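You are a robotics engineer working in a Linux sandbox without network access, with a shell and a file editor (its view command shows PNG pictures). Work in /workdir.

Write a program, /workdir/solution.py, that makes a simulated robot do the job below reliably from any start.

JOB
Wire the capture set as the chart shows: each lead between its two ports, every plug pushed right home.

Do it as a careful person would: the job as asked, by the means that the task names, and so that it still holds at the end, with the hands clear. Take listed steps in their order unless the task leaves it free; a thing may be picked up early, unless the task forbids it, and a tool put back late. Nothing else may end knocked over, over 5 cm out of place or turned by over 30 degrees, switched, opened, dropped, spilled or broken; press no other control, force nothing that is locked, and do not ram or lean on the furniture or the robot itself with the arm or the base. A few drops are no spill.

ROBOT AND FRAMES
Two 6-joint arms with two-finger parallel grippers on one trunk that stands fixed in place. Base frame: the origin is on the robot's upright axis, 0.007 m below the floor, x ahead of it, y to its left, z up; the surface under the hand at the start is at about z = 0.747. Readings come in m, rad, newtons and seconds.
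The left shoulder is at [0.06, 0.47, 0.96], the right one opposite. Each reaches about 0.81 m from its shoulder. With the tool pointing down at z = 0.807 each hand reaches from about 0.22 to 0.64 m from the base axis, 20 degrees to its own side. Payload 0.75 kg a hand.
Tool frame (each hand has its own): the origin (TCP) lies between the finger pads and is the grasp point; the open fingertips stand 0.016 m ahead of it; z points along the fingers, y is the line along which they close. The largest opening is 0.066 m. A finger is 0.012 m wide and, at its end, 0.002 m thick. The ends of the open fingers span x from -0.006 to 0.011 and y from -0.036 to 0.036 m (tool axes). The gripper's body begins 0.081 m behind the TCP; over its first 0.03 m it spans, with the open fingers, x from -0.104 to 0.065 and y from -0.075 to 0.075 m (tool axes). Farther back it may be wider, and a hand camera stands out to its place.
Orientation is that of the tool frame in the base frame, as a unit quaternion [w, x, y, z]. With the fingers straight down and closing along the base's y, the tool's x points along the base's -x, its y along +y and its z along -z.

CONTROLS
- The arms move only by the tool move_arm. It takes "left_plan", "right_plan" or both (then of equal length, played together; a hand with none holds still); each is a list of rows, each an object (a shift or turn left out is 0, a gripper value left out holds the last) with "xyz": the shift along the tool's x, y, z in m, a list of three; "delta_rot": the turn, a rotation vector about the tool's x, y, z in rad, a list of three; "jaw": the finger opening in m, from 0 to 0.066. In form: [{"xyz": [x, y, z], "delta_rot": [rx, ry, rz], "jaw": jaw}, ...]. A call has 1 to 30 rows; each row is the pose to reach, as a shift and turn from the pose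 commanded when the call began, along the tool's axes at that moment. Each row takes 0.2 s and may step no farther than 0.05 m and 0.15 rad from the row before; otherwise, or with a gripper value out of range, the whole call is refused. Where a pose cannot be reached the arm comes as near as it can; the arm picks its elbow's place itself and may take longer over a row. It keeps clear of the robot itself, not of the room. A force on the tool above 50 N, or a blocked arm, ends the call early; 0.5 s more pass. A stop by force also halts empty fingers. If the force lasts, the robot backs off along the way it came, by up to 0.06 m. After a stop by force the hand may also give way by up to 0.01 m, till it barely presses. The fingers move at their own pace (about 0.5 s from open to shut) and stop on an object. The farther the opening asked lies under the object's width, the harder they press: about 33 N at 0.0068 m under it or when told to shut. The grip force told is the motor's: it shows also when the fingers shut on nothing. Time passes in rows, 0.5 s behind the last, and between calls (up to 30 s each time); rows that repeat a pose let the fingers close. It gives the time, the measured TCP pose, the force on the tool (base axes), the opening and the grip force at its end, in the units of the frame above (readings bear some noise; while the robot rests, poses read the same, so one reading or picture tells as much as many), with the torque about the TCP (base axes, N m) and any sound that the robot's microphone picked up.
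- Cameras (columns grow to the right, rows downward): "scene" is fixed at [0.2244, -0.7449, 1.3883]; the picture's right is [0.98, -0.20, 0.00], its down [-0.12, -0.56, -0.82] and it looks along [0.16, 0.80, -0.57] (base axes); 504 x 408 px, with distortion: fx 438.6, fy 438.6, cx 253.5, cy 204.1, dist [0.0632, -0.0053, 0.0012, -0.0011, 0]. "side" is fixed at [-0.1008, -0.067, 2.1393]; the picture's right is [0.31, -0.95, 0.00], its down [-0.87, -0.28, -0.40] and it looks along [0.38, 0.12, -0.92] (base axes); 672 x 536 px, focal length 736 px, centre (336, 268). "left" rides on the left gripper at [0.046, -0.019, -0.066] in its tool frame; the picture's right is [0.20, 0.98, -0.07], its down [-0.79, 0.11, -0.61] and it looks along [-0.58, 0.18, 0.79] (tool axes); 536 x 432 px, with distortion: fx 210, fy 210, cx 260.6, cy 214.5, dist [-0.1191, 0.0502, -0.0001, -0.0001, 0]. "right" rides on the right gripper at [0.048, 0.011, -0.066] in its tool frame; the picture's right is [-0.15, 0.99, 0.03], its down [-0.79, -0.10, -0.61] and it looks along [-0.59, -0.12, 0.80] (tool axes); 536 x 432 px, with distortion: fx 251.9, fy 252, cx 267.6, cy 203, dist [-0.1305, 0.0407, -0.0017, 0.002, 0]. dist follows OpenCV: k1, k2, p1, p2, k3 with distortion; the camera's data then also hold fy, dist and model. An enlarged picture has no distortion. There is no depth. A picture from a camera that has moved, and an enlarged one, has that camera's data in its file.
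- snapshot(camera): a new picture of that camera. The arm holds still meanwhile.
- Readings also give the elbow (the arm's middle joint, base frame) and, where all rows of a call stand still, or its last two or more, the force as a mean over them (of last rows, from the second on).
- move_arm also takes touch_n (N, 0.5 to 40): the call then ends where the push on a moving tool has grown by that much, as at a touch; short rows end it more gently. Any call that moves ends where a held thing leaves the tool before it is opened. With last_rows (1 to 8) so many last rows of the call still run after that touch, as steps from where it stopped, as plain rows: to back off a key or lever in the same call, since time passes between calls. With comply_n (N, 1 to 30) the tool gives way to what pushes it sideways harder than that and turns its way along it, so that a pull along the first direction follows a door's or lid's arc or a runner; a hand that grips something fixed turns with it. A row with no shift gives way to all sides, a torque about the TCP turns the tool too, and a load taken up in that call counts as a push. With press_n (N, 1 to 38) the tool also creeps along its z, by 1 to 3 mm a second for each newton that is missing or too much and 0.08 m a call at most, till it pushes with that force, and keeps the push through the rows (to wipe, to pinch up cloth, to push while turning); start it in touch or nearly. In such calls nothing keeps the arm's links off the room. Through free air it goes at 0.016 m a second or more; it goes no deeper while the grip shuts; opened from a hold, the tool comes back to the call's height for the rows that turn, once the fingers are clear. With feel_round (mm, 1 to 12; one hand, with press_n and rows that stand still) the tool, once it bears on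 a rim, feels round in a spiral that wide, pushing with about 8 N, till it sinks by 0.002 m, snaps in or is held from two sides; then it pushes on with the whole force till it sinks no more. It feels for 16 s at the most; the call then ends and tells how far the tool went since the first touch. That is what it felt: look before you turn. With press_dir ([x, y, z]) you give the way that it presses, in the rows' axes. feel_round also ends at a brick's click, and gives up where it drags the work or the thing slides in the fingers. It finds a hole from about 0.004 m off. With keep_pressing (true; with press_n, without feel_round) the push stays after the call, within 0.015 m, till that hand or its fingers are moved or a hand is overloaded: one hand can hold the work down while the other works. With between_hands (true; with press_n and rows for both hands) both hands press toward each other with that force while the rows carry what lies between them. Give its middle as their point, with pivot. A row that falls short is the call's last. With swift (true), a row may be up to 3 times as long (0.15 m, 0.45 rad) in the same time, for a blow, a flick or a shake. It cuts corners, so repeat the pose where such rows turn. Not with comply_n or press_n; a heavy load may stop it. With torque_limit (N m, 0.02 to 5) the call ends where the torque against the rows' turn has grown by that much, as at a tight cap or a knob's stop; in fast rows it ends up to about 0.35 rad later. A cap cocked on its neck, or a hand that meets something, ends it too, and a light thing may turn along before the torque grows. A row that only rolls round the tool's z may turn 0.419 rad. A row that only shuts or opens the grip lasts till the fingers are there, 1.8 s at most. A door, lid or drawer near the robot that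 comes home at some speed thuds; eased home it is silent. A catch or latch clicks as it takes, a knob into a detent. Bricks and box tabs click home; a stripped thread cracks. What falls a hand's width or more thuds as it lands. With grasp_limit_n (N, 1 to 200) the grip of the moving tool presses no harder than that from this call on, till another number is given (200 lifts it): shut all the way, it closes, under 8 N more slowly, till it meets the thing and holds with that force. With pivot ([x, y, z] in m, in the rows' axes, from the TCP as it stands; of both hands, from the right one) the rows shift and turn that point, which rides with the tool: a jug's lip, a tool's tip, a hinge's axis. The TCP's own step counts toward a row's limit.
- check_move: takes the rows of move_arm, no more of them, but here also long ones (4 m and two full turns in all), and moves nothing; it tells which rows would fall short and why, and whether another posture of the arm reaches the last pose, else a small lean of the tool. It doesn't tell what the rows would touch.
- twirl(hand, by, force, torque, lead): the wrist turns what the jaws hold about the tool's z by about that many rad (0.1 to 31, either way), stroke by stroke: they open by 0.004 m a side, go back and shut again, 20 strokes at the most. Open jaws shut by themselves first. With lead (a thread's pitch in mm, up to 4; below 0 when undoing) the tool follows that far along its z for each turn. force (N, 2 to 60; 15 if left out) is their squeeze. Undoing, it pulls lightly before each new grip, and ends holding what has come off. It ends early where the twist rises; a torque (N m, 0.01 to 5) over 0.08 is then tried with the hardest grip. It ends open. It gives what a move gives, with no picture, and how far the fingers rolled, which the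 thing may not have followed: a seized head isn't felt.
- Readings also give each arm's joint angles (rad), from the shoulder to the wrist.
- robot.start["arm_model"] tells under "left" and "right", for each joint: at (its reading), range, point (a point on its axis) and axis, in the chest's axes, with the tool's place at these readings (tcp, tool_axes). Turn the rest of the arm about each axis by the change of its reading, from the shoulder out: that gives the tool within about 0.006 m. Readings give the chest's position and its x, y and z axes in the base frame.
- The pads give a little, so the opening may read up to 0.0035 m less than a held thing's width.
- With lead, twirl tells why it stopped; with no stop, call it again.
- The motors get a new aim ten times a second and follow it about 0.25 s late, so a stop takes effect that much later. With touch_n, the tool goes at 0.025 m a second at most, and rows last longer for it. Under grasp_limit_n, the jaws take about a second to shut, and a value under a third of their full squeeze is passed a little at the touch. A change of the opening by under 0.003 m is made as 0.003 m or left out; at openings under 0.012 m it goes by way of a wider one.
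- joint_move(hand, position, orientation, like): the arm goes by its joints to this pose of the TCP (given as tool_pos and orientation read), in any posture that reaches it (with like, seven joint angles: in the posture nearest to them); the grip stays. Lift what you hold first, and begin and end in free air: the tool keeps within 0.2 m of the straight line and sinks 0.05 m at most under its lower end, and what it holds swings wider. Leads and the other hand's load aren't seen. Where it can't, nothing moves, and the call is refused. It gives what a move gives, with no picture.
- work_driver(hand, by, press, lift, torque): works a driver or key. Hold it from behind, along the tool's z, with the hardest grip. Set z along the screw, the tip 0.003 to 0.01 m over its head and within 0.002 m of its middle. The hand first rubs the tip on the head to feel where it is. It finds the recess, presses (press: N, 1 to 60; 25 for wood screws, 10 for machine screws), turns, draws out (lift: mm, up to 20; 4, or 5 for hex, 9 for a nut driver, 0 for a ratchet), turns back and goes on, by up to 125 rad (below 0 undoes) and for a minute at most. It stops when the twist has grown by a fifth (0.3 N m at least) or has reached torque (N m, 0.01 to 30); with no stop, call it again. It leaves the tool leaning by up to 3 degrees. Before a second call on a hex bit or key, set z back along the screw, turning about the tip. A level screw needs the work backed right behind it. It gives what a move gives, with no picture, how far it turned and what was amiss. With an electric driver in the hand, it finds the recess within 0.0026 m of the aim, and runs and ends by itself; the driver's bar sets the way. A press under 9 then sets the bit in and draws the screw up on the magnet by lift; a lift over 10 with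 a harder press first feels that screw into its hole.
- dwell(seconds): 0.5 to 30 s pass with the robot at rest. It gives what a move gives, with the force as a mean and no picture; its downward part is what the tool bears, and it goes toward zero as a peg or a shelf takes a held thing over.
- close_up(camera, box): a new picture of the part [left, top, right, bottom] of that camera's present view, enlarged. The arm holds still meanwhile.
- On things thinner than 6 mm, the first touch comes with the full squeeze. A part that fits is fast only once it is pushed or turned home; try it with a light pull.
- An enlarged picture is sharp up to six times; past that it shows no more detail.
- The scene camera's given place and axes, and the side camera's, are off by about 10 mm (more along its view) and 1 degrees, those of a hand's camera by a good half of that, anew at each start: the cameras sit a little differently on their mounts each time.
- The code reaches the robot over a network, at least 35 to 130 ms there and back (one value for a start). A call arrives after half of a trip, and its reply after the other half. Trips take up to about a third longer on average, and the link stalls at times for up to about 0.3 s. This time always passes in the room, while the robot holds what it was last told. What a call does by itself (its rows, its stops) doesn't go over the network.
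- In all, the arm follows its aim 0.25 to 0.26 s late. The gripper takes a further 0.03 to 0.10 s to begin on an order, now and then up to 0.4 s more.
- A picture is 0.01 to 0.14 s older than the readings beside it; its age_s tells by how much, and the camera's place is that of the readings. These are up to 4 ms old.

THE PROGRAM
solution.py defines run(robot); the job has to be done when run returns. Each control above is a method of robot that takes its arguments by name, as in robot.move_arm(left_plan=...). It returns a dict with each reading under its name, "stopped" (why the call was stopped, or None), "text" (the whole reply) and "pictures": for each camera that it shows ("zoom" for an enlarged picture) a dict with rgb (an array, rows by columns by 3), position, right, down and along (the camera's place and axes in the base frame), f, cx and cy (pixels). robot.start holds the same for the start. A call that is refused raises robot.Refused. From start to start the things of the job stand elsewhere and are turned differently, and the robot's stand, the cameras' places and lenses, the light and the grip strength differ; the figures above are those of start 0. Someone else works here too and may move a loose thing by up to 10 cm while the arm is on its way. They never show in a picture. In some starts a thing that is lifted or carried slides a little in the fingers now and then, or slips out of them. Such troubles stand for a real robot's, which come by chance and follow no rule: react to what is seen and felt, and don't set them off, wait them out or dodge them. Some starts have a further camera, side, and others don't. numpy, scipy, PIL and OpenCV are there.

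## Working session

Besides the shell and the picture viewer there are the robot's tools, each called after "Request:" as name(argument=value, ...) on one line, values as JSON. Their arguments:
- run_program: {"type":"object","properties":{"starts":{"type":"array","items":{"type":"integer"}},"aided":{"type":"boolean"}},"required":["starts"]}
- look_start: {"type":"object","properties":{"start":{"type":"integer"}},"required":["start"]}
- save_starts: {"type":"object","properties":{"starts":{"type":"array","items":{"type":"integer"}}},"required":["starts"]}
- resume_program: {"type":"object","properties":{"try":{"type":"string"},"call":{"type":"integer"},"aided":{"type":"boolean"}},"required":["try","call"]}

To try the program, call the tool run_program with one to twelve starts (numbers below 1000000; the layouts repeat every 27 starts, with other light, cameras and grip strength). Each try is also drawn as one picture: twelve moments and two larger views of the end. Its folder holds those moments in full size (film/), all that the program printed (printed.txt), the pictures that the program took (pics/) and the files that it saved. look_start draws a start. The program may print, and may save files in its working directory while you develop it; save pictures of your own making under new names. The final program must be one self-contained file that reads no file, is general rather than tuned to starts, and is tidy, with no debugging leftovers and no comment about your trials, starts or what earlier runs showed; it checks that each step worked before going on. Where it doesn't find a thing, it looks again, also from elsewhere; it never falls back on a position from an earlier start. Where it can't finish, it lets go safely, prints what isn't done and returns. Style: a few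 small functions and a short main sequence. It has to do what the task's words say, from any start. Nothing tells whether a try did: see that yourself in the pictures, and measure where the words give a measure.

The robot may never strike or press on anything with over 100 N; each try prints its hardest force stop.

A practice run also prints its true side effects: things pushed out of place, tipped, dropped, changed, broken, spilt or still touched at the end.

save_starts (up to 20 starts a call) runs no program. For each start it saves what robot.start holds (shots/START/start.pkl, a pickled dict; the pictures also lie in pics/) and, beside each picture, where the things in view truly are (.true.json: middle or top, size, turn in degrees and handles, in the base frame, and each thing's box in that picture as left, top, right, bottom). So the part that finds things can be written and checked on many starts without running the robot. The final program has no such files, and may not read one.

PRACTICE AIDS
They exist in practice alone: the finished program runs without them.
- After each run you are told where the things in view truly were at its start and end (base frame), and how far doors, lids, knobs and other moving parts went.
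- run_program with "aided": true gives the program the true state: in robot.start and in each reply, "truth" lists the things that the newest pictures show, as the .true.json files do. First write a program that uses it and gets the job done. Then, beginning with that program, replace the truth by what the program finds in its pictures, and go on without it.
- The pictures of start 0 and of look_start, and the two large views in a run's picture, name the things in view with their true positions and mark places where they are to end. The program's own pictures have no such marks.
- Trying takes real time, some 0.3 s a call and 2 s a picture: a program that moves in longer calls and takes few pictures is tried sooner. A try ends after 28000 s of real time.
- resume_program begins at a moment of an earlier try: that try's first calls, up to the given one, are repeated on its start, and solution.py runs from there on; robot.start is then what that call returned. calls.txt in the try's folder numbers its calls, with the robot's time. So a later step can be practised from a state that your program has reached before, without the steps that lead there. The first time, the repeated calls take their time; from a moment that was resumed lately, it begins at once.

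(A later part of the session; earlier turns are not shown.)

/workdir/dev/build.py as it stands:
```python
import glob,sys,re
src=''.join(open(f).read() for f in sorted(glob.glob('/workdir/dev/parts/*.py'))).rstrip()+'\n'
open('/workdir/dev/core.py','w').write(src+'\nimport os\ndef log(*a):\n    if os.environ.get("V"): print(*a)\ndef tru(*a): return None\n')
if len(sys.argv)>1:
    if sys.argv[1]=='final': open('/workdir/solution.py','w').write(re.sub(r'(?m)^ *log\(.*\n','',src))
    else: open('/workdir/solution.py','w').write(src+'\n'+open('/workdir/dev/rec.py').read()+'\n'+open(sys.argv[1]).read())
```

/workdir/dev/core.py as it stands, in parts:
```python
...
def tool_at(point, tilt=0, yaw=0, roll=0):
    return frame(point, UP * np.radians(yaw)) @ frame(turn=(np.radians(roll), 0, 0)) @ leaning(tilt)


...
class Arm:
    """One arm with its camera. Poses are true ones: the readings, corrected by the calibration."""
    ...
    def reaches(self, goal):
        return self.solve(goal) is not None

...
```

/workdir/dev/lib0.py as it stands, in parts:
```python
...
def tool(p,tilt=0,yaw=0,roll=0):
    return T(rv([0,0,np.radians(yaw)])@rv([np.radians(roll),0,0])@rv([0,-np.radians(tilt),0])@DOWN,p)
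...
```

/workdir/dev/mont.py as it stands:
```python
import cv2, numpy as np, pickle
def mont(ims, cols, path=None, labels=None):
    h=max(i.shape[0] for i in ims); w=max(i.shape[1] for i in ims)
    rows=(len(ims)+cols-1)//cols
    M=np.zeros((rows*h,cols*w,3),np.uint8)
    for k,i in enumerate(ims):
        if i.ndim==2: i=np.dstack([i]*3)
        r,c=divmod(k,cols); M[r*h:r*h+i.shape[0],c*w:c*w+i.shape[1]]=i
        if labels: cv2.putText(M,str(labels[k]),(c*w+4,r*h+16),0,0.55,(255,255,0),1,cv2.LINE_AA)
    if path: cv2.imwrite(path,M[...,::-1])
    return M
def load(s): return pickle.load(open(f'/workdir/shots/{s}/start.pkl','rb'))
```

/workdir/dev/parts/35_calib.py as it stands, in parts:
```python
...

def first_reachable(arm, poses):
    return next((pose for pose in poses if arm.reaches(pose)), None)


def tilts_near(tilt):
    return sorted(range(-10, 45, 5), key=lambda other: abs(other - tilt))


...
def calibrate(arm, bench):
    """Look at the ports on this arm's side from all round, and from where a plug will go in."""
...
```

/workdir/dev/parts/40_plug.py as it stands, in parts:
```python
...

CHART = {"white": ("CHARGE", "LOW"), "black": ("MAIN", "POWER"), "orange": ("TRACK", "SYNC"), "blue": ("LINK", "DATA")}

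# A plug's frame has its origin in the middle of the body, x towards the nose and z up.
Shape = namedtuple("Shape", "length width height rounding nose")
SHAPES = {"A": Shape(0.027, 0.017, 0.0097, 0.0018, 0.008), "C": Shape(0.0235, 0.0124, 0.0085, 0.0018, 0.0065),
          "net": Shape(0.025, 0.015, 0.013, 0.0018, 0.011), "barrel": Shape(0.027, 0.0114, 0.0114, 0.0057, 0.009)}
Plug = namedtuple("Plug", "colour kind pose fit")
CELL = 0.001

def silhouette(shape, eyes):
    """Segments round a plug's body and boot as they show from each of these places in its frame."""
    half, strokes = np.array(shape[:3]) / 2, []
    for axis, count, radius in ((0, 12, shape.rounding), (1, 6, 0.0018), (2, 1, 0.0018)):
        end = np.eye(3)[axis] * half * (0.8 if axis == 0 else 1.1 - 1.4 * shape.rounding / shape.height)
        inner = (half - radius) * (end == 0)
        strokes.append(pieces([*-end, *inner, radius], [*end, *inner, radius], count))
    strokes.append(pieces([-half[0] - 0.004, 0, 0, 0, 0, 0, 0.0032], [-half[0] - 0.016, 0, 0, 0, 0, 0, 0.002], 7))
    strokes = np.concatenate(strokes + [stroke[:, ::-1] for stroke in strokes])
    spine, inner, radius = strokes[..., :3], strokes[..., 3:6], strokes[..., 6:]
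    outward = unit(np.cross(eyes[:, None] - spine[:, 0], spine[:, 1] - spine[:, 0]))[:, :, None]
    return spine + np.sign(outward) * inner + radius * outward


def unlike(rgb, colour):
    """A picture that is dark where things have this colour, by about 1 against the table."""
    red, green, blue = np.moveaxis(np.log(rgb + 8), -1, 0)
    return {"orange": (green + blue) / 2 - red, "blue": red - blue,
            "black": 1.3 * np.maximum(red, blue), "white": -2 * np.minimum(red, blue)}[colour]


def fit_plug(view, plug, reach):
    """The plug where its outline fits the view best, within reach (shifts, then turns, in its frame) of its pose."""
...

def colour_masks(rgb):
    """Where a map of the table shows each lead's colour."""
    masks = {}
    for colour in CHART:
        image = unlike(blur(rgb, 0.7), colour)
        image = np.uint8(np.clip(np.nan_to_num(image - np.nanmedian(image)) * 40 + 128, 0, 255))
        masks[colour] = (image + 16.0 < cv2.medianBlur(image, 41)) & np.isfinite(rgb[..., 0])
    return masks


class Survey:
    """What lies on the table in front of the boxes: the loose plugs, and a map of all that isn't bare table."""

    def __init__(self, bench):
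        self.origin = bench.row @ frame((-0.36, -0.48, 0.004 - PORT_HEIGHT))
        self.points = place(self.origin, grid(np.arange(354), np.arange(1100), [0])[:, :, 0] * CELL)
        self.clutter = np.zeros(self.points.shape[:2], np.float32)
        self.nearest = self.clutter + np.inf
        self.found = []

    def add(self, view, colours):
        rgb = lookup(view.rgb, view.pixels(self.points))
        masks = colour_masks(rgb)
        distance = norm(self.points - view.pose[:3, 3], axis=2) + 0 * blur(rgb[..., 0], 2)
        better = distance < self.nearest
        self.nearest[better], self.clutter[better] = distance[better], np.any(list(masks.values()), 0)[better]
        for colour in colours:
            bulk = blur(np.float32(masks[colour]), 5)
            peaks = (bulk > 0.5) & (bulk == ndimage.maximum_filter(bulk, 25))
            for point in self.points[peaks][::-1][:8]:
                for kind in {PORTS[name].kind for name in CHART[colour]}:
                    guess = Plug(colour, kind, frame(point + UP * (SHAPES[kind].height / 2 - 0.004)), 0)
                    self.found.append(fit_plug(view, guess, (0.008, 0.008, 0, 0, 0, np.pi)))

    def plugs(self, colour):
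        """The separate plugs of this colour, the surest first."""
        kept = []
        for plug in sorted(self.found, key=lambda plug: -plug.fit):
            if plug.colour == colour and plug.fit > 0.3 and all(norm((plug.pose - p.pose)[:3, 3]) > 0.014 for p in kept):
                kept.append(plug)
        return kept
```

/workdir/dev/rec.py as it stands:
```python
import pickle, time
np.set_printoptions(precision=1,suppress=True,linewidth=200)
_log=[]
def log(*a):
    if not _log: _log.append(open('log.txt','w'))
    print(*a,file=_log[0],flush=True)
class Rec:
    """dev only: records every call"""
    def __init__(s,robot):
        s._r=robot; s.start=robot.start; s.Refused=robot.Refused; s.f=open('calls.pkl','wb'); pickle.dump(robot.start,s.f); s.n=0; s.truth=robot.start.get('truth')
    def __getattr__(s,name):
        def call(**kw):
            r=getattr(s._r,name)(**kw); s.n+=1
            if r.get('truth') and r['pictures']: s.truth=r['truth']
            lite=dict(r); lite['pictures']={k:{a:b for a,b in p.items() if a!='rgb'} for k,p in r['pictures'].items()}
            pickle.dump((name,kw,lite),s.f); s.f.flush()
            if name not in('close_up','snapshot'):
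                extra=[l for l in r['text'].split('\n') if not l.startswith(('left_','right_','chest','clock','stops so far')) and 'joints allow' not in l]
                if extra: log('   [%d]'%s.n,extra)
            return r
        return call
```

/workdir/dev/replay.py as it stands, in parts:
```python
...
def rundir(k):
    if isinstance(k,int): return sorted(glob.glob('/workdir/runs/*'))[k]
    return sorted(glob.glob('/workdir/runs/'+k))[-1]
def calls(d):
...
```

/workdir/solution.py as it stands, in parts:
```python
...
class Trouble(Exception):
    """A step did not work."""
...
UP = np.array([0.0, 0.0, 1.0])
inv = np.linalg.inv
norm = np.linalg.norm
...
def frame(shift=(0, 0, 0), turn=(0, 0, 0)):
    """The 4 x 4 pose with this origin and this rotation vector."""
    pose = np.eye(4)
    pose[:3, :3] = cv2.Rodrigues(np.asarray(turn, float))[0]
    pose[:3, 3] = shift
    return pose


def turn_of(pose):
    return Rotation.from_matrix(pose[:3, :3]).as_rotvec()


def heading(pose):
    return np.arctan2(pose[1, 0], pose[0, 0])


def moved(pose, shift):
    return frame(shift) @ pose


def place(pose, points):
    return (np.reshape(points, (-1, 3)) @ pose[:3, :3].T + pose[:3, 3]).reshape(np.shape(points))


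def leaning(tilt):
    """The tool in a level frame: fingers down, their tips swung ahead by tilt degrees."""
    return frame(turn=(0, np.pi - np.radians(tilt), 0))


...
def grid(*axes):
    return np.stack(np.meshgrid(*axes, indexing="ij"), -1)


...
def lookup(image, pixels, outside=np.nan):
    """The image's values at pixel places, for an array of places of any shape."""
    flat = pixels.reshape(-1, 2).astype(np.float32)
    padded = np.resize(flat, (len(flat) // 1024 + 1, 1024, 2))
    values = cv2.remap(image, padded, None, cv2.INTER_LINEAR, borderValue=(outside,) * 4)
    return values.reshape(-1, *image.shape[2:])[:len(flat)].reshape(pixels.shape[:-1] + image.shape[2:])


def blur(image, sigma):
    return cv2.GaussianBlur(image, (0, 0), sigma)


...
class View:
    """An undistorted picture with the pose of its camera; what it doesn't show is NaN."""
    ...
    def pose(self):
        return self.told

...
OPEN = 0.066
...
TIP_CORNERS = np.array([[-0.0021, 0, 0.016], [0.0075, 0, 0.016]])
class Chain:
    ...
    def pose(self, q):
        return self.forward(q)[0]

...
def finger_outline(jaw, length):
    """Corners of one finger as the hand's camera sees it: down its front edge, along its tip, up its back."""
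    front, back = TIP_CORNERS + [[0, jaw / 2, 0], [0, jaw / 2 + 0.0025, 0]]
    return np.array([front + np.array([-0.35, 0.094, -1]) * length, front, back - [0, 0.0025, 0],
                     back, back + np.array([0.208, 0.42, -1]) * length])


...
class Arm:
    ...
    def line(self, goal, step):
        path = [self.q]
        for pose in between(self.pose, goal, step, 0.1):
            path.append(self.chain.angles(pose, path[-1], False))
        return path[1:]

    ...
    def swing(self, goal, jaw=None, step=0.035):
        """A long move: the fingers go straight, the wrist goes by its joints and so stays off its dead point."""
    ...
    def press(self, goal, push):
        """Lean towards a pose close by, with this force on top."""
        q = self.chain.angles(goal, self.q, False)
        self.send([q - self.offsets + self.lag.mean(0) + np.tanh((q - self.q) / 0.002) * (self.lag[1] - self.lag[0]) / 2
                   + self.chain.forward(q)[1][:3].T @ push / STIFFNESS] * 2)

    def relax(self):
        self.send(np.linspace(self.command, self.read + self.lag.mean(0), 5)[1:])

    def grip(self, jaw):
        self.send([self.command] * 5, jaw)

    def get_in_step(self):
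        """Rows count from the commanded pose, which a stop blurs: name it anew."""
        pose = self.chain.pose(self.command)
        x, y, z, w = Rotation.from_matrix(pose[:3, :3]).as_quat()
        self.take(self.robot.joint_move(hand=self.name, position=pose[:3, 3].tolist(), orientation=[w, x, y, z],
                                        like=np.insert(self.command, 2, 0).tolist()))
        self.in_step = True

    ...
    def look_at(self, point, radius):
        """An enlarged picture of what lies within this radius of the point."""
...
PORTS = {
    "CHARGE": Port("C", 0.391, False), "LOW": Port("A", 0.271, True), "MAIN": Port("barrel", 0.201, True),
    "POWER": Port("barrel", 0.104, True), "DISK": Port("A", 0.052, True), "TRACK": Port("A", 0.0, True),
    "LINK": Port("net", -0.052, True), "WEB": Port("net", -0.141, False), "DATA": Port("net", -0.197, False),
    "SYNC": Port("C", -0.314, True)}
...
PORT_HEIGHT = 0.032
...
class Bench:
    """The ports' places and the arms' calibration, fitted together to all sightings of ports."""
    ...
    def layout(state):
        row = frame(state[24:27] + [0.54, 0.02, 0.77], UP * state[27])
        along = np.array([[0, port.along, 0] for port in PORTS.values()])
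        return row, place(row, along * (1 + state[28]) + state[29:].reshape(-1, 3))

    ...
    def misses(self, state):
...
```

```bash
cd /workdir/dev; python3 - <<'E'
import json,glob,collections
S=collections.Counter()
for f in glob.glob('/workdir/shots/*/pics/*scene*.true.json'):
    T=json.load(open(f)); T=[v for v in T.values() if isinstance(v,list) and v and isinstance(v[0],dict)][0]
    for t in T:
        if 'plug' in t['name']: S[(t['name'],tuple(t['size']))]+=1
print(S); print([t for t in T if 'plug' in t['name']][:1],[t for t in T if 'lead' in t['name']][:1]); print([t['name'] for t in T])
E
python3 - <<'E'
import sys; sys.path.insert(0,'/workdir/dev')
from core import *
from mont import load
class R: start=load(0)
L=Arm(R,'left'); print(L.chain.limits)
for z in (1.08,1.12,1.16,1.2):
  print(z,[[t for t in (-10,-5,0,5,8,10,15) if L.reaches(tool_at((x,y,z),t))][:1] for x in (0.25,0.3,0.35,0.4) for y in (0.3,0.2)])
E
```

```text
Counter({('black plug', (0.012, 0.012, 0.048)): 90, ('blue plug', (0.015, 0.013, 0.049)): 90, ('white plug', (0.017, 0.01, 0.047)): 45, ('orange plug', (0.017, 0.01, 0.047)): 45, ('white plug', (0.013, 0.009, 0.042)): 18, ('orange plug', (0.013, 0.009, 0.042)): 18, ('white plug', (0.013, 0.009, 0.041)): 8, ('orange plug', (0.013, 0.009, 0.041)): 8, ('white plug', (0.012, 0.009, 0.04)): 7, ('orange plug', (0.012, 0.009, 0.04)): 7, ('white plug', (0.012, 0.009, 0.041)): 6, ('orange plug', (0.012, 0.009, 0.041)): 6, ('white plug', (0.012, 0.008, 0.04)): 6, ('orange plug', (0.012, 0.008, 0.04)): 6})
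[{'name': 'black plug', 'centre': [0.391, 0.385, 0.736], 'size': [0.012, 0.012, 0.048], 'yaw': -105.0, 'tilt': 90, 'foot_top_z': [0.73, 0.742], 'box': [223, 246, 244, 252]}] [{'name': 'black lead', 'centre': [0.284, 0.356, 0.733], 'corners': [[0.235, 0.325, 0.732], [0.341, 0.284, 0.736], [0.37, 0.39, 0.736], [0.258, 0.408, 0.732]], 'top_z': 0.736, 'box': [159, 249, 223, 268]}]
['black lead', 'black plug', 'black plug', 'white lead', 'white plug', 'white plug', 'orange lead', 'orange plug', 'orange plug', 'blue lead', 'blue plug', 'blue plug', 'wiring chart', 'tea tray leaflet']
[[-3.02433  3.02433]
 [-1.78514  1.19173]
 [ 0.12     3.07669]
 [-1.8      1.8    ]
 [ 0.2      2.16911]
 [-3.02433  3.02433]]
1.08 [[-10], [-10], [-10], [-10], [-10], [-10], [-10], [-10]]
1.12 [[-10], [-10], [-10], [-10], [-10], [-10], [-10], [-10]]
1.16 [[-10], [-10], [-10], [-10], [-10], [-10], [-10], [0]]
1.2 [[-10], [-5], [-5], [0], [-5], [5], [0], [8]]
```

```bash
cd /workdir/dev; python3 - <<'E'
import re
p='parts/40_plug.py'; s=open(p).read()
i=s.index('def colour_masks')
s=s[:i]+'''def colour_masks(rgb):
    """Where a map of the table shows each lead's colour."""
    masks = {}
    for colour, depth in {"white": 0.28, "black": 0.65, "orange": 0.4, "blue": 0.4}.items():
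        image = unlike(blur(rgb, 0.7), colour)
        image = np.uint8(np.clip(np.nan_to_num(image - np.nanmedian(image)) * 40 + 128, 0, 255))
        masks[colour] = (image + 40 * depth < cv2.medianBlur(image, 41)) & np.isfinite(rgb[..., 0])
    return masks


def apart(one, other):
    return norm((one - other)[:3, 3])


class Survey:
    """What lies on the table in front of the boxes: the loose plugs, and a map of each lead."""

    def __init__(self, bench, empty):
        self.bench, self.empty, self.found = bench, empty, []
        self.origin = bench.row @ frame((-0.25, -0.395, 0.004 - PORT_HEIGHT))
        self.points = place(self.origin, grid(np.arange(244), np.arange(975), [0])[:, :, 0] * CELL)
        self.leads = {colour: np.zeros(self.points.shape[:2], np.float32) for colour in CHART}
        self.nearest = np.full(self.points.shape[:2], np.inf)

    def chart(self, view):
        """Draw the leads anew where this view is the closest so far; gives all that it shows of them."""
        pixels = view.pixels(self.points)
        rgb = lookup(view.rgb, pixels)
        for name in set(COLOUR) - set(self.empty):
            seat = self.bench.seat(name)
            rgb[norm(pixels - view.pixels(seat[:3, 3]), axis=2) < 0.017 * view.focal / apart(seat, view.pose)] = np.nan
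        masks = colour_masks(rgb)
        distance = norm(self.points - view.pose[:3, 3], axis=2) + 0 * blur(rgb[..., 0], 1)
        closer = distance < self.nearest
        self.nearest[closer] = distance[closer]
        for colour, mask in masks.items():
            self.leads[colour][closer] = mask[closer]
        return masks

    def add(self, view):
        for colour, mask in self.chart(view).items():
            bulk = blur(np.float32(mask), 5)
            for point in self.points[(bulk > 0.5) & (bulk == ndimage.maximum_filter(bulk, 25))][::-1][:8]:
                for kind in {PORTS[name].kind for name in CHART[colour] if name in self.empty}:
                    guess = Plug(colour, kind, frame(point + UP * (SHAPES[kind].height / 2 - 0.004)), 0)
                    self.found.append(fit_plug(view, guess, (0.008, 0.008, 0, 0, 0, np.pi)))

    def match(self):
        """For the empty ports, the plugs that belong in them; of two alike, the left one goes left."""
        def merit(plugs):
            seen = [plug for plug in plugs if plug]
            if len(seen) < 2:
                return sum(plug.fit for plug in seen)
            left, right = seen
            return (left.fit + right.fit + 0.01 * (left.pose - right.pose)[1, 3]) * (apart(left.pose, right.pose) > 0.016)

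        pairs = {}
        for colour, names in CHART.items():
            names = [name for name in names if name in self.empty]
            choices = [[None] + [plug for plug in self.found if plug[:2] == (colour, PORTS[name].kind) and plug.fit > 0.5]
                       for name in names]
            pairs.update(zip(names, max(itertools.product(*choices), key=merit)))
        return {name: plug for name, plug in pairs.items() if plug}

    def clutter(self, points, colour):
        """How far leads of other colours cover these points."""
        others = sum(lead for other, lead in self.leads.items() if other != colour)
        return lookup(others, place(inv(self.origin), points)[..., 1::-1] / CELL, 0)


def look_over(arms, bench, empty):
    """Survey the table from above, and from further places while a plug is missing."""
    survey = Survey(bench, empty)
    for shift, tilt in (((0, 0, 0), 0), ((-0.02, 0.05, -0.08), -8), ((0, -0.05, -0.12), 10)):
        for arm in arms:
            if tilt:
                arm.swing(moved(overlook(arm, bench), shift) @ frame(turn=(0, -np.radians(tilt), 0)))
            x, y, _ = arm.pose[:3, 3]
            for side in (-0.15, 0.15):
                survey.add(arm.look_at((x + 0.08, y + side, bench.table), 0.17))
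            if tilt:
                retire(arm, bench)
        if len(survey.match()) == len(empty):
            break
    return survey


'''
s=s.replace('''("LINK", "DATA")}
''','''("LINK", "DATA")}
COLOUR = {name: colour for colour, names in CHART.items() for name in names}
''')
s=s.replace('self.bench.seat(name)','seat_of(self.bench, name)')
s=s.replace('''def silhouette(''','''def seat_of(bench, name):
    """The pose of a plug that is home in this port."""
    return bench.port(name) @ frame((-SHAPES[PORTS[name].kind].length / 2, 0, 0))


def silhouette(''')
open(p,'w').write(s)
p='parts/35_calib.py'; s=open(p).read()
i=s.index('def first_reachable')
s='''def overlook(arm, bench):
    """Where a hand is out of the way and has its half of the table in view."""
    y = 0.06 + 0.24 * arm.side
    return tool_at((np.interp(y, *bench.spots[::-1, 1::-1].T) - 0.205, y, 1.15), 5)


def retire(arm, bench):
    arm.swing(overlook(arm, bench), OPEN)
    if not arm.in_step:
        arm.get_in_step()


'''+s[i:]
open(p,'w').write(s)
E
cat > parts/45_plan.py <<'E'
# ---------------------------------------------------------------- choosing a move

Move = namedtuple("Move", "arm plug port tilt spot")            # spot: where to lay the plug down, or None to plug it in
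LIFT = 0.05


def hold_for(kind, tilt, along=0.0):
    """The tool in a plug's frame: the fingertips beside the body and level with its underside."""
    tips = place(leaning(tilt), TIP_CORNERS)
    return moved(leaning(tilt), (along - tips[:, 0].mean(), 0, -SHAPES[kind].height / 2 - tips[:, 2].min()))


def jaw_for(kind):
    return SHAPES[kind].width + 0.014


def clears_boxes(bench, tool):
    """Whether the half-open hand keeps off the boxes and the chart behind them."""
    fingers = [finger_outline(0.032, length) for length in (0.03, 0.06, 0.09)]
    body = [(0.065, 0.045, -0.05), (0.065, 0.075, -0.081), (-0.104, 0.075, -0.081), (-0.104, 0.075, -0.12)]
    points = np.vstack([*fingers, body])
    x, _, z = place(inv(bench.row) @ tool, np.r_[points, points * [1, -1, 1]]).T
    return np.all(x < np.where(z < 0.05, -0.003, 0.055 + 0.35 * z))


def lifted(bench, tool):
    """The pose above this one, and back from the boxes, that a carry starts or ends in."""
    near = max(0, place(inv(bench.row), tool[:3, 3])[0] + 0.06)
    return moved(tool, UP * LIFT - bench.row[:3, 0] * near)


def can_pick(arm, bench, tool):
    return clears_boxes(bench, tool) and arm.reaches(tool) and arm.reaches(lifted(bench, tool))


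def can_plug(arm, bench, port, hold):
    home = seat_of(bench, port)
    return (clears_boxes(bench, home @ hold)
            and all(arm.reaches(home @ frame(shift) @ hold) for shift in ((0.005, 0, 0), (-0.03, 0, 0), (-0.05, 0, 0.02))))


def direct_move(arms, bench, plug, port):
    """A way to take the plug straight to its port, or None."""
    middle = (plug.pose + bench.port(port))[1, 3]
    for tilt, arm in itertools.product(tilts_near(20), sorted(arms, key=lambda arm: -arm.side * middle)):
        hold = hold_for(plug.kind, tilt)
        if can_plug(arm, bench, port, hold) and can_pick(arm, bench, plug.pose @ hold):
            return Move(arm, plug, port, tilt, None)
    return None


def free_spot(arm, bench, survey, plug, port, hold):
    """A clear place where this arm can lay the plug so that it can go to its port from there, or None."""
    z = SHAPES[plug.kind].height / 2 - PORT_HEIGHT
    shifts = grid(np.arange(-0.16, -0.045, 0.01), np.arange(-0.36, 0.361, 0.01), [z]).reshape(-1, 3)
    shifts = shifts[np.abs(shifts[:, 1] + PORTS[port].along - 0.06) < 0.37]
    patch = grid(np.arange(-0.04, 0.028, 0.002), np.arange(-0.022, 0.023, 0.002), [0]).reshape(-1, 3)
    crowd = survey.clutter(place(bench.port(port), shifts[:, None] + patch), plug.colour).mean(1)
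    for shift in shifts[np.argsort(norm(shifts - [-0.08, 0, z], axis=1) + 0.5 * np.sqrt(crowd))]:
        spot = bench.port(port) @ frame(shift)
        if (spot[1, 3] * arm.side > -0.05 and can_pick(arm, bench, spot @ hold)
                and direct_move(bench.arms, bench, plug._replace(pose=spot), port)):
            return spot
    return None


def staged_move(arms, bench, survey, plug, port):
    """A way to lay the plug where it is handier, or None."""
    for tilt, arm in itertools.product(sorted(range(-40, 45, 5), key=lambda tilt: abs(tilt - 15)), arms):
        hold = hold_for(plug.kind, tilt)
        if can_pick(arm, bench, plug.pose @ hold):
            spot = free_spot(arm, bench, survey, plug, port, hold)
            if spot is not None:
                return Move(arm, plug, port, tilt, spot)
    return None


def crowding(survey, plug, along=0.0):
    """How much of the fingers' place beside the plug other leads take up."""
    half = SHAPES[plug.kind].width / 2
    patch = grid(along + np.arange(-0.007, 0.0071, 0.001), np.arange(-half - 0.009, half + 0.009, 0.001), [0])
    return survey.clutter(place(plug.pose, patch), plug.colour).mean()


def awkwardness(bench, survey, pairs, port):
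    """How much speaks against filling this port now."""
    plug = pairs[port]
    cost = min(1, 10 * crowding(survey, plug)) + 0.1 * abs(heading(plug.pose))
    for name, other in pairs.items():
        x, y, _ = place(inv(bench.port(port)), other.pose[:3, 3])
        if name != port:
            cost += 0.6 * np.exp(-(y / (0.02 - 0.1 * x)) ** 2) * (1 + 3 * x)       # the lead would come down on that plug
        if name != port and other.colour == plug.colour:
            cost += 1.2 * (y * np.sign(PORTS[name].along - PORTS[port].along) < 0.02)   # the lead's ends would cross
    return cost


def choose_move(arms, bench, survey, tries):
    pairs = survey.match()
    for port in sorted(pairs, key=lambda port: awkwardness(bench, survey, pairs, port) + 0.5 * tries[port]):
        move = direct_move(arms, bench, pairs[port], port) or staged_move(arms, bench, survey, pairs[port], port)
        if move:
            return move
    return None


E
cat > parts/50_job.py <<'E'
# ---------------------------------------------------------------- handling plugs

def check_grip(arm, kind):
    if not -0.003 < arm.width - SHAPES[kind].width < 0.0003:
        raise Trouble(f"the {arm.name} hand doesn't hold the plug squarely")


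def pick_up(bench, survey, move):
    """Look again from close by, put the fingertips on the table beside the plug and lift it. Gives the hold."""
    arm, plug = move.arm, move.plug
    hold = hold_for(plug.kind, move.tilt)
    arm.swing(lifted(bench, plug.pose @ hold), jaw_for(plug.kind))
    arm.move(moved(plug.pose @ hold, UP * 0.03))
    view = arm.look_at(plug.pose[:3, 3], 0.045)
    plug = fit_plug(view, plug, (0.012, 0.012, 0, 0, 0, 0.3))
    log(' hover', arm.robot.n, round(plug.fit, 2), (inv(move.plug.pose) @ plug.pose)[:2, 3] * 1000, tru(arm, plug))
    if plug.fit < 0.5:
        raise Trouble(f"the {plug.colour} plug isn't where it was")
    survey.chart(view)
    along = min(np.arange(-0.008, 0.0021, 0.002), key=lambda along: crowding(survey, plug, along) + 2 * abs(along + 0.0005))
    grasp = plug.pose @ hold_for(plug.kind, move.tilt, along)
    arm.move(moved(grasp, UP * 0.017), 0.004)
    drift = (arm.pose - grasp)[:3, 3] * [1, 1, 0]
    arm.move(moved(grasp, -0.7 * drift), 0.004, push=-6 * UP)
    log(' down', along * 1000, round(crowding(survey, plug, along), 2), drift[:2] * 1000, (arm.pose - grasp)[:3, 3] @ plug.pose[:3, :3] * 1000, arm.force)
    arm.grip(0)
    x, _, z = place(inv(plug.pose), arm.pose[:3, 3])
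    hold = moved(leaning(np.degrees(np.arcsin(arm.pose[:3, 2] @ plug.pose[:3, 0]))), (x, 0, z))
    log(' grip', arm.width, (arm.pose - grasp)[:3, 3] @ plug.pose[:3, :3] * 1000, arm.force)
    log(' held', inhand(arm, plug, hold))
    arm.move(moved(arm.pose, UP * 0.02), 0.007)
    arm.move(lifted(bench, grasp))
    return hold


def set_down(arm, bench, tool, kind):
    arm.swing(lifted(bench, tool), step=0.025)
    arm.move(moved(tool, UP * 0.015))
    arm.move(tool, 0.004, push=-2 * UP)
    arm.grip(jaw_for(kind))
    arm.move(moved(arm.pose, UP * LIFT))


def line_up(arm, plug_pose, hold, tip):
    """Bring the held plug to this pose along its axis, anew until its tip is on the line."""
    bias = np.zeros(3)
    for _ in range(4):
        arm.move(plug_pose @ frame(bias - [0.018, 0, 0]) @ hold, 0.008)
        arm.move(plug_pose @ frame(bias) @ hold, 0.004)
        miss = place(inv(plug_pose) @ arm.pose @ inv(hold), tip) - tip
        log('  aim', miss * 1000)
        if norm(miss[1:]) < 0.0008:
            break
        bias -= 0.7 * miss
    return plug_pose @ frame(bias)


def push_in(arm, seat, hold, shape):
    """Slide the plug in and push harder and harder till it snaps home. False if it stays out."""
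    tip, snaps = np.array([shape.length / 2 + shape.nose, 0, 0]), arm.snaps
    start = line_up(arm, seat @ frame((-shape.nose - 0.003, 0, 0)), hold, tip)
    arm.move(start @ frame((0.008, 0, 0)) @ hold, 0.002)
    for force in range(3, 34, 3):
        gap = -(inv(seat) @ arm.pose @ inv(hold))[0, 3]
        log('  in', force - 3, (place(inv(seat) @ arm.pose @ inv(hold), tip) - tip) * 1000, arm.force, arm.width)
        snapped = arm.snaps > snaps
        if norm(arm.force) > 40 or (force > 9 and gap > shape.nose - 0.0015 and not snapped):
            break
        arm.press(seat @ frame((0.002 - gap, 0, 0)) @ hold, seat[:3, 0] * (force + 4 * snapped))
        if snapped:
            break
    log('  end', force, arm.snaps > snaps, (place(inv(seat) @ arm.pose @ inv(hold), tip) - tip) * 1000, arm.force, arm.width)
    arm.relax()
    return arm.snaps > snaps


def plug_in(bench, move, hold):
    """Carry the held plug to its port and push it home, feeling round the mouth if it doesn't go in."""
    arm, kind, seat = move.arm, move.plug.kind, seat_of(bench, move.port)
    arm.swing(seat @ frame((-0.05, 0, 0.02)) @ hold, step=0.025)
    log(' held', inhand(arm, move.plug, hold))
    for y, z in ((0, 0), (0, -0.0025), (0, 0.0025), (0.0025, 0), (-0.0025, 0)):
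        check_grip(arm, kind)
        if push_in(arm, seat @ frame((0, y, z)), hold, SHAPES[kind]):
            arm.grip(jaw_for(kind))
            arm.move(moved(arm.pose, UP * 0.025 - seat[:3, 0] * 0.004), 0.007)
            return
    raise Trouble(f"the {move.plug.colour} plug doesn't go into {move.port}")


def is_home(arm, bench, port):
    """Whether the hand's camera shows the plug right home in this port."""
    seat = seat_of(bench, port)
    plug = fit_plug(arm.look_at(seat[:3, 3], 0.035), Plug(COLOUR[port], PORTS[port].kind, seat, 0), (0.012, 0.003, 0, 0, 0, 0))
    log(' home?', port, arm.robot.n, round(plug.fit, 2), (inv(seat) @ plug.pose)[:2, 3] * 1000, tru(arm, plug))
    return plug.fit > 0.35


def let_go(arm, bench):
    """Lay whatever the hand holds on the table, and lift the hand off."""
    if 0.002 < arm.width < 0.022:
        height = place(arm.pose, TIP_CORNERS)[:, 2].min() - bench.table
        back = moved(lifted(bench, arm.pose), -UP * LIFT)
        arm.move(back)
        arm.move(moved(back, UP * (0.004 - height)))
        arm.grip(0.032)
    arm.move(lifted(bench, arm.pose))


def carry_out(bench, survey, move):
    """Do one move; True if its port is filled by it."""
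    try:
        hold = pick_up(bench, survey, move)
        if move.spot is not None:
            set_down(move.arm, bench, move.spot @ hold, move.plug.kind)
            return False
        plug_in(bench, move, hold)
        return is_home(move.arm, bench, move.port)
    except Trouble as trouble:
        log(' TROUBLE', trouble, move.arm.robot.n)
        let_go(move.arm, bench)
        return False
    finally:
        retire(move.arm, bench)


def wire(arms, bench, empty):
    """Fill the empty ports one by one, taking each off the list."""
    tries = dict.fromkeys(COLOUR, 0)
    while empty and sum(tries.values()) < 20:
        survey = look_over(arms, bench, empty)
        move = choose_move(arms, bench, survey, tries)
        log(report(arms, survey, move))
        if move is None:
            raise Trouble("no loose plug is in sight and in reach")
        tries[move.port] += 1
        if carry_out(bench, survey, move):
            empty.remove(move.port)


def run(robot):
    log((robot := Rec(robot)).n)
    arms = [Arm(robot, "left"), Arm(robot, "right")]
    bench, empty = Bench(arms), list(COLOUR)
    try:
        for arm in arms[::-1]:
            retire(arm, bench)
        for arm in arms:
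            calibrate(arm, bench)
            retire(arm, bench)
        log(keep_state(bench))
        wire(arms, bench, empty)
    except (Trouble, robot.Refused) as trouble:
        print(f"Stopped: {trouble}.")
    print(f"Not plugged in: {', '.join(empty)}." if empty else "All leads are plugged in.")
E
cat >> rec.py <<'E'
def tru(arm,plug):
    """truth relative to a plug estimate: mm along/across/up, yaw, tilt"""
    T=[t for t in (arm.robot.truth or []) if t['name']==plug.colour+' plug']
    if not T: return ''
    sh=SHAPES[plug.kind]; c=plug.pose@frame(((sh.nose-0.012)/2,0,0))
    t=min(T,key=lambda t:norm(t['centre']-c[:3,3]))
    return 'T%s a%.0f t%d'%(place(inv(c),np.array(t['centre']))*1000,(t['yaw']+90-np.degrees(heading(c))+180)%360-180,t['tilt']-90)
def inhand(arm,plug,hold):
    p=plug._replace(pose=arm.pose@inv(hold)); f=fit_plug(arm.look_at(p.pose[:3,3],0.03),p,(0.008,0,0.005,0,0.3,0)); d=inv(p.pose)@f.pose
    return '%d w%.1f fit %.2f %s p%.0f %s'%(arm.robot.n,arm.width*1000,f.fit,d[:3,3]*1000,np.degrees(turn_of(d)[1]),tru(arm,p))
def keep_state(bench):
    pickle.dump((bench.state,[a.tips_seen for a in bench.arms]),open('state.pkl','wb'))
    return 'cal %s sd %.2f'%(bench.state[:29]*1000,bench.misses(bench.state).std())
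def report(arms,survey,move):
    pairs=survey.match(); B=survey.bench
    im=np.full(survey.nearest.shape+(3,),120,np.uint8); im[np.isinf(survey.nearest)]=(90,60,90)
    for c,v in (('black',0),('white',255),('orange',(0,120,255)),('blue',(255,60,0))): im[survey.leads[c]>0]=v
    for p in list(pairs.values())+([move.plug._replace(pose=move.spot)] if move and move.spot is not None else []):
        a,b=(place(inv(survey.origin)@p.pose,np.array([[0,0,0],[0.025,0,0]]))[:,1::-1]/CELL).astype(int)
        cv2.line(im,tuple(map(int,a)),tuple(map(int,b)),(0,0,255) if move and p.fit==move.plug.fit else (0,255,0),2)
    im=im[::-1,::-1].copy(); cv2.putText(im,'%d %s'%(arms[0].robot.n,move and move.port),(4,236),0,0.7,(0,255,255),2)
    cv2.imwrite('map%03d.png'%arms[0].robot.n,im)
    return '== %d '%arms[0].robot.n+(' '.join(map(str,(move.port,move.arm.name,move.tilt,move.plug.pose[:2,3]*1000,round(np.degrees(heading(move.plug.pose))),'STAGE' if move.spot is not None else ''))) if move else 'None')+' | '+' '.join('%s %.2f/%.1f'%(n[:2],p.fit,awkwardness(B,survey,pairs,n)) for n,p in pairs.items())
E
echo > none.py; python3 build.py none.py; python3 -c "import ast;ast.parse(open('/workdir/solution.py').read())"
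cat > an13.py <<'E'
from cal import *
from mont import *
import time
for d in sorted(glob.glob('../runs/012_*')):
    class R: start=calls(d)[0]
    arms=[Arm(R,'left'),Arm(R,'right')]
    state,V,T=pickle.load(open(d+'/survey.pkl','rb')); B=Bench(arms); B.row,B.spots=B.layout(state); S=Survey(B,list(COLOUR)); t0=time.time()
    for a in V: S.add(View(*a))
    P=S.match(); print(d,time.time()-t0)
    for n,p in P.items():
        t0=time.time(); m=direct_move(arms,B,p,n) or staged_move(arms,B,S,p,n)
        print(n,p.pose[:2,3]*1000,round(np.degrees(heading(p.pose))),round(p.fit,2),round(awkwardness(B,S,P,n),2),m and (m.arm.name,m.tilt,m.spot is not None and m.spot[:2,3]*1000),round(time.time()-t0,1))
E
python3 an13.py
```

```text
../runs/012_start0 3.1984591484069824
CHARGE [402.8 231.4] -1 0.97 0.0 ('left', 20, False) 0.0
LOW [396.7 111.4] -6 0.93 1.22 ('left', 20, False) 0.0
TRACK [425.4 193.8] -4 0.93 0.04 ('left', 20, False) 0.0
SYNC [402.5 -23.1] -6 0.93 0.07 ('right', 20, False) 0.0
LINK [ 465.6 -208.6] -11 0.9 0.36 ('right', 25, False) 0.0
DATA [ 442.7 -326.7] -13 0.89 1.27 ('right', 20, False) 0.0
../runs/012_start12 3.424492359161377
CHARGE [429.9 180.8] -4 0.91 0.01 ('left', 20, False) 0.0
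LOW [428.6  65. ] -4 0.92 1.38 ('left', 20, False) 0.0
MAIN [542.2 362.8] -7 0.93 1.71 ('left', 20, False) 0.0
POWER [527.7 254.2] -7 0.9 0.52 ('left', 20, False) 0.0
TRACK [536.5 173.9] -23 0.88 0.38 ('left', 20, False) 0.0
SYNC [447.4 -26.5] -26 0.9 0.15 ('right', 20, False) 0.0
LINK [ 415.9 -171.8] -10 0.92 0.18 ('right', 15, array([440.2,  15.3])) 0.4
DATA [ 394.2 -289.9] -11 0.93 1.59 ('right', 20, False) 0.0
../runs/012_start2 4.769947528839111
CHARGE [482.1 242.6] -26 0.92 0.38 ('left', 20, False) 0.0
LOW [426.9 135.2] -28 0.93 1.84 ('left', 20, False) 0.0
MAIN [402.  390.4] 6 0.96 1.23 ('left', 15, False) 0.0
POWER [413.5 281.1] 6 0.95 1.17 ('left', 20, False) 0.0
TRACK [412.3  55.2] -8 0.88 0.01 ('left', 20, False) 0.0
SYNC [ 384.  -162.4] -8 0.83 0.3 ('right', 20, False) 0.0
LINK [ 377.8 -211.9] -25 0.88 0.04 ('right', 20, False) 0.0
DATA [ 325.6 -320.2] -26 0.88 1.68 ('right', 20, False) 0.0
```

```bash
cd /workdir/dev; cat > an14.py <<'E'
from cal import *
from mont import *
ims=[]
for d in sorted(glob.glob('../runs/012_*')):
    state,V,T=pickle.load(open(d+'/survey.pkl','rb')); B=Bench([]); B.row,B.spots=B.layout(state); S=Survey(B,list(COLOUR))
    for k,c in ((1,'black'),(0,'black'),(0,'white')):
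        v=View(*V[k]); rgb=lookup(v.rgb,v.pixels(S.points))[:,375:]
        image = unlike(blur(rgb, 0.7), c); image = np.uint8(np.clip(np.nan_to_num(image - np.nanmedian(image)) * 40 + 128, 0, 255))
        dd=(cv2.medianBlur(image,41)-image.astype(float))/40
        pal=np.array([(0,0,0),(60,60,60),(0,0,255),(0,200,255),(0,255,0),(255,255,0),(255,128,0),(255,0,0),(255,0,255),(255,255,255)],np.uint8)
        ims.append(pal[np.clip(dd/0.1,0,9).astype(int)][::-1,::-1])
mont(ims,3,'../view/a.png')
E
python3 an14.py
```

```text
(no output)
```

View /workdir/view/a.png

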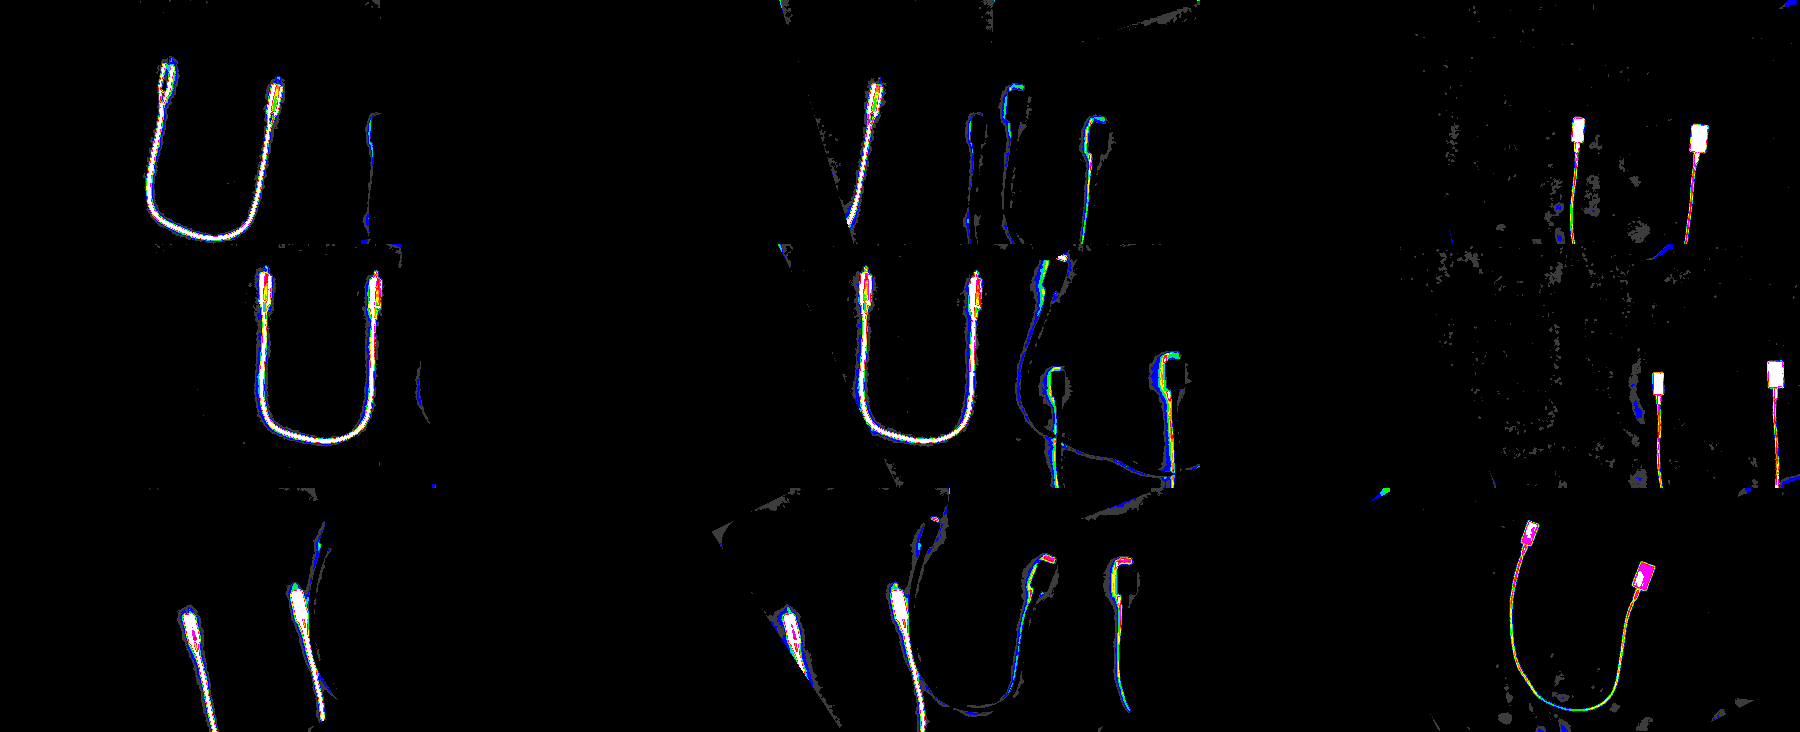

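```bash
cd /workdir/dev; sed -i 's/bulk = blur(np.float32(mask), 5)/bulk = blur(cv2.morphologyEx(np.float32(mask), cv2.MORPH_CLOSE, np.ones((9, 9))), 5)/; s/"black": 0.65/"black": 0.6/' parts/40_plug.py; python3 build.py none.py; python3 an13.py | head -9
cat > maps.py <<'E'
# usage: maps.py run  -> montage of survey maps
import sys
from replay import *
from mont import *
ims=[];lab=[]
for r in sys.argv[1:]:
    F=sorted(glob.glob(rundir(r)+'/map*.png')); ims+=[cv2.resize(cv2.imread(f)[...,::-1],None,fx=.5,fy=.5,interpolation=cv2.INTER_AREA) for f in F]; lab+=[r]+['']*(len(F)-1)
ims=[cv2.copyMakeBorder(i,2,2,2,2,0) for i in ims]
mont(ims,4,'/workdir/view/a.png',lab)
E
```

```text
../runs/012_start0 4.213970899581909
CHARGE [402.8 231.4] -1 0.97 0.25 ('left', 20, False) 0.0
LOW [396.7 111.4] -6 0.93 1.36 ('left', 20, False) 0.0
MAIN [447.9 443.6] -8 0.94 1.67 ('left', 15, False) 0.0
POWER [430.1 334.7] -9 0.96 0.25 ('left', 20, False) 0.0
TRACK [425.4 193.8] -4 0.93 0.04 ('left', 20, False) 0.0
SYNC [402.5 -23.1] -6 0.93 0.07 ('right', 20, False) 0.0
LINK [ 465.6 -208.6] -11 0.9 0.36 ('right', 25, False) 0.0
DATA [ 442.7 -326.7] -13 0.89 1.27 ('right', 20, False) 0.0
```

Request:
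run_program(starts=[0,2,12], aided=true)

```text
start 0: the program ran to its end; ended at 544 s after 332 calls; force stops 0; side effects: none; picture: runs/013_start0/film.png
truly, at the start (base frame, m): black lead middle [0.34, 0.405, 0.749]; black plug middle [0.444, 0.443, 0.753], turned -99.0 degrees; black plug middle [0.426, 0.335, 0.753], turned -99.0 degrees; white lead middle [0.298, 0.177, 0.748]; white plug middle [0.396, 0.231, 0.751], turned -92.0 degrees; white plug middle [0.391, 0.112, 0.752], turned -94.0 degrees; orange lead middle [0.301, 0.094, 0.749]; orange plug middle [0.422, 0.194, 0.752], turned -93.0 degrees; orange plug middle [0.398, -0.024, 0.751], turned -96.0 degrees; blue lead middle [0.355, -0.248, 0.749]; blue plug middle [0.464, -0.209, 0.753], turned -101.0 degrees; blue plug middle [0.44, -0.327, 0.753], turned -101.0 degrees; wiring chart middle [0.737, 0.354, 0.915], turned -89.0 degrees
truly, at the end (base frame, m): black lead middle [0.464, 0.268, 0.766]; black plug middle [0.499, 0.439, 0.78], turned -15.0 degrees; black plug middle [0.525, 0.138, 0.778], turned -89.0 degrees; white lead middle [0.427, 0.364, 0.762]; white plug middle [0.521, 0.424, 0.777], turned -89.0 degrees; white plug middle [0.521, 0.304, 0.779], turned -89.0 degrees; orange lead middle [0.445, -0.127, 0.759]; orange plug middle [0.526, 0.033, 0.778], turned -88.0 degrees; orange plug middle [0.534, -0.279, 0.776], turned -93.0 degrees; blue lead middle [0.436, -0.091, 0.761]; blue plug middle [0.53, -0.019, 0.778], turned -88.0 degrees; blue plug middle [0.533, -0.163, 0.779], turned -89.0 degrees
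Stopped: no loose plug is in sight and in reach.
Not plugged in: MAIN.

start 2: the program ran to its end; ended at 1656 s after 1036 calls; force stops 4, the hardest at 50 N; side effects: none; picture: runs/013_start2/film.png
truly, at the start (base frame, m): black lead middle [0.302, 0.327, 0.747]; black plug middle [0.391, 0.391, 0.751], turned -84.0 degrees; black plug middle [0.402, 0.282, 0.751], turned -84.0 degrees; white lead middle [0.351, 0.224, 0.747]; white plug middle [0.468, 0.245, 0.749], turned -117.0 degrees; white plug middle [0.414, 0.138, 0.75], turned -117.0 degrees; orange lead middle [0.279, -0.039, 0.747]; orange plug middle [0.401, 0.056, 0.75], turned -97.0 degrees; orange plug middle [0.372, -0.162, 0.749], turned -97.0 degrees; blue lead middle [0.253, -0.224, 0.748]; blue plug middle [0.368, -0.212, 0.752], turned -115.0 degrees; blue plug middle [0.317, -0.321, 0.752], turned -115.0 degrees; tea tray leaflet middle [0.683, -0.212, 0.877], turned 84.0 degrees; wiring chart middle [0.732, 0.298, 0.9], turned -95.0 degrees
truly, at the end (base frame, m): black lead middle [0.406, 0.165, 0.761]; black plug middle [0.502, 0.191, 0.777], turned -98.0 degrees; black plug middle [0.492, 0.094, 0.777], turned -97.0 degrees; white lead middle [0.428, 0.293, 0.763]; white plug middle [0.526, 0.378, 0.775], turned -92.0 degrees; white plug middle [0.491, 0.259, 0.761], turned -82.0 degrees; orange lead middle [0.375, -0.153, 0.762]; orange plug middle [0.48, -0.01, 0.777], turned -95.0 degrees; orange plug middle [0.449, -0.322, 0.777], turned -97.0 degrees; blue lead middle [0.375, -0.14, 0.761]; blue plug middle [0.478, -0.062, 0.777], turned -94.0 degrees; blue plug middle [0.462, -0.206, 0.777], turned -94.0 degrees
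Not plugged in: LOW.

start 12: the program ran to its end; ended at 1349 s after 819 calls; force stops 6, the hardest at 50 N; side effects: none; picture: runs/013_start12/film.png
truly, at the start (base frame, m): black lead middle [0.437, 0.321, 0.738]; black plug middle [0.539, 0.364, 0.742], turned -98.0 degrees; black plug middle [0.525, 0.254, 0.742], turned -97.0 degrees; white lead middle [0.331, 0.128, 0.739]; white plug middle [0.427, 0.181, 0.741], turned -94.0 degrees; white plug middle [0.427, 0.065, 0.741], turned -93.0 degrees; orange lead middle [0.391, 0.118, 0.738]; orange plug middle [0.535, 0.175, 0.741], turned -113.0 degrees; orange plug middle [0.446, -0.026, 0.74], turned -115.0 degrees; blue lead middle [0.309, -0.212, 0.738]; blue plug middle [0.417, -0.171, 0.742], turned -101.0 degrees; blue plug middle [0.395, -0.289, 0.742], turned -100.0 degrees
truly, at the end (base frame, m): black lead middle [0.475, 0.229, 0.757]; black plug middle [0.568, 0.25, 0.768], turned -96.0 degrees; black plug middle [0.559, 0.153, 0.768], turned -96.0 degrees; white lead middle [0.464, 0.35, 0.746]; white plug middle [0.528, 0.439, 0.74], turned -90.0 degrees; white plug middle [0.574, 0.319, 0.768], turned -93.0 degrees; orange lead middle [0.457, -0.078, 0.751]; orange plug middle [0.55, 0.049, 0.767], turned -95.0 degrees; orange plug middle [0.525, -0.261, 0.765], turned -104.0 degrees; blue lead middle [0.446, -0.07, 0.75]; blue plug middle [0.548, -0.003, 0.768], turned -95.0 degrees; blue plug middle [0.535, -0.147, 0.768], turned -95.0 degrees
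Not plugged in: CHARGE.
```

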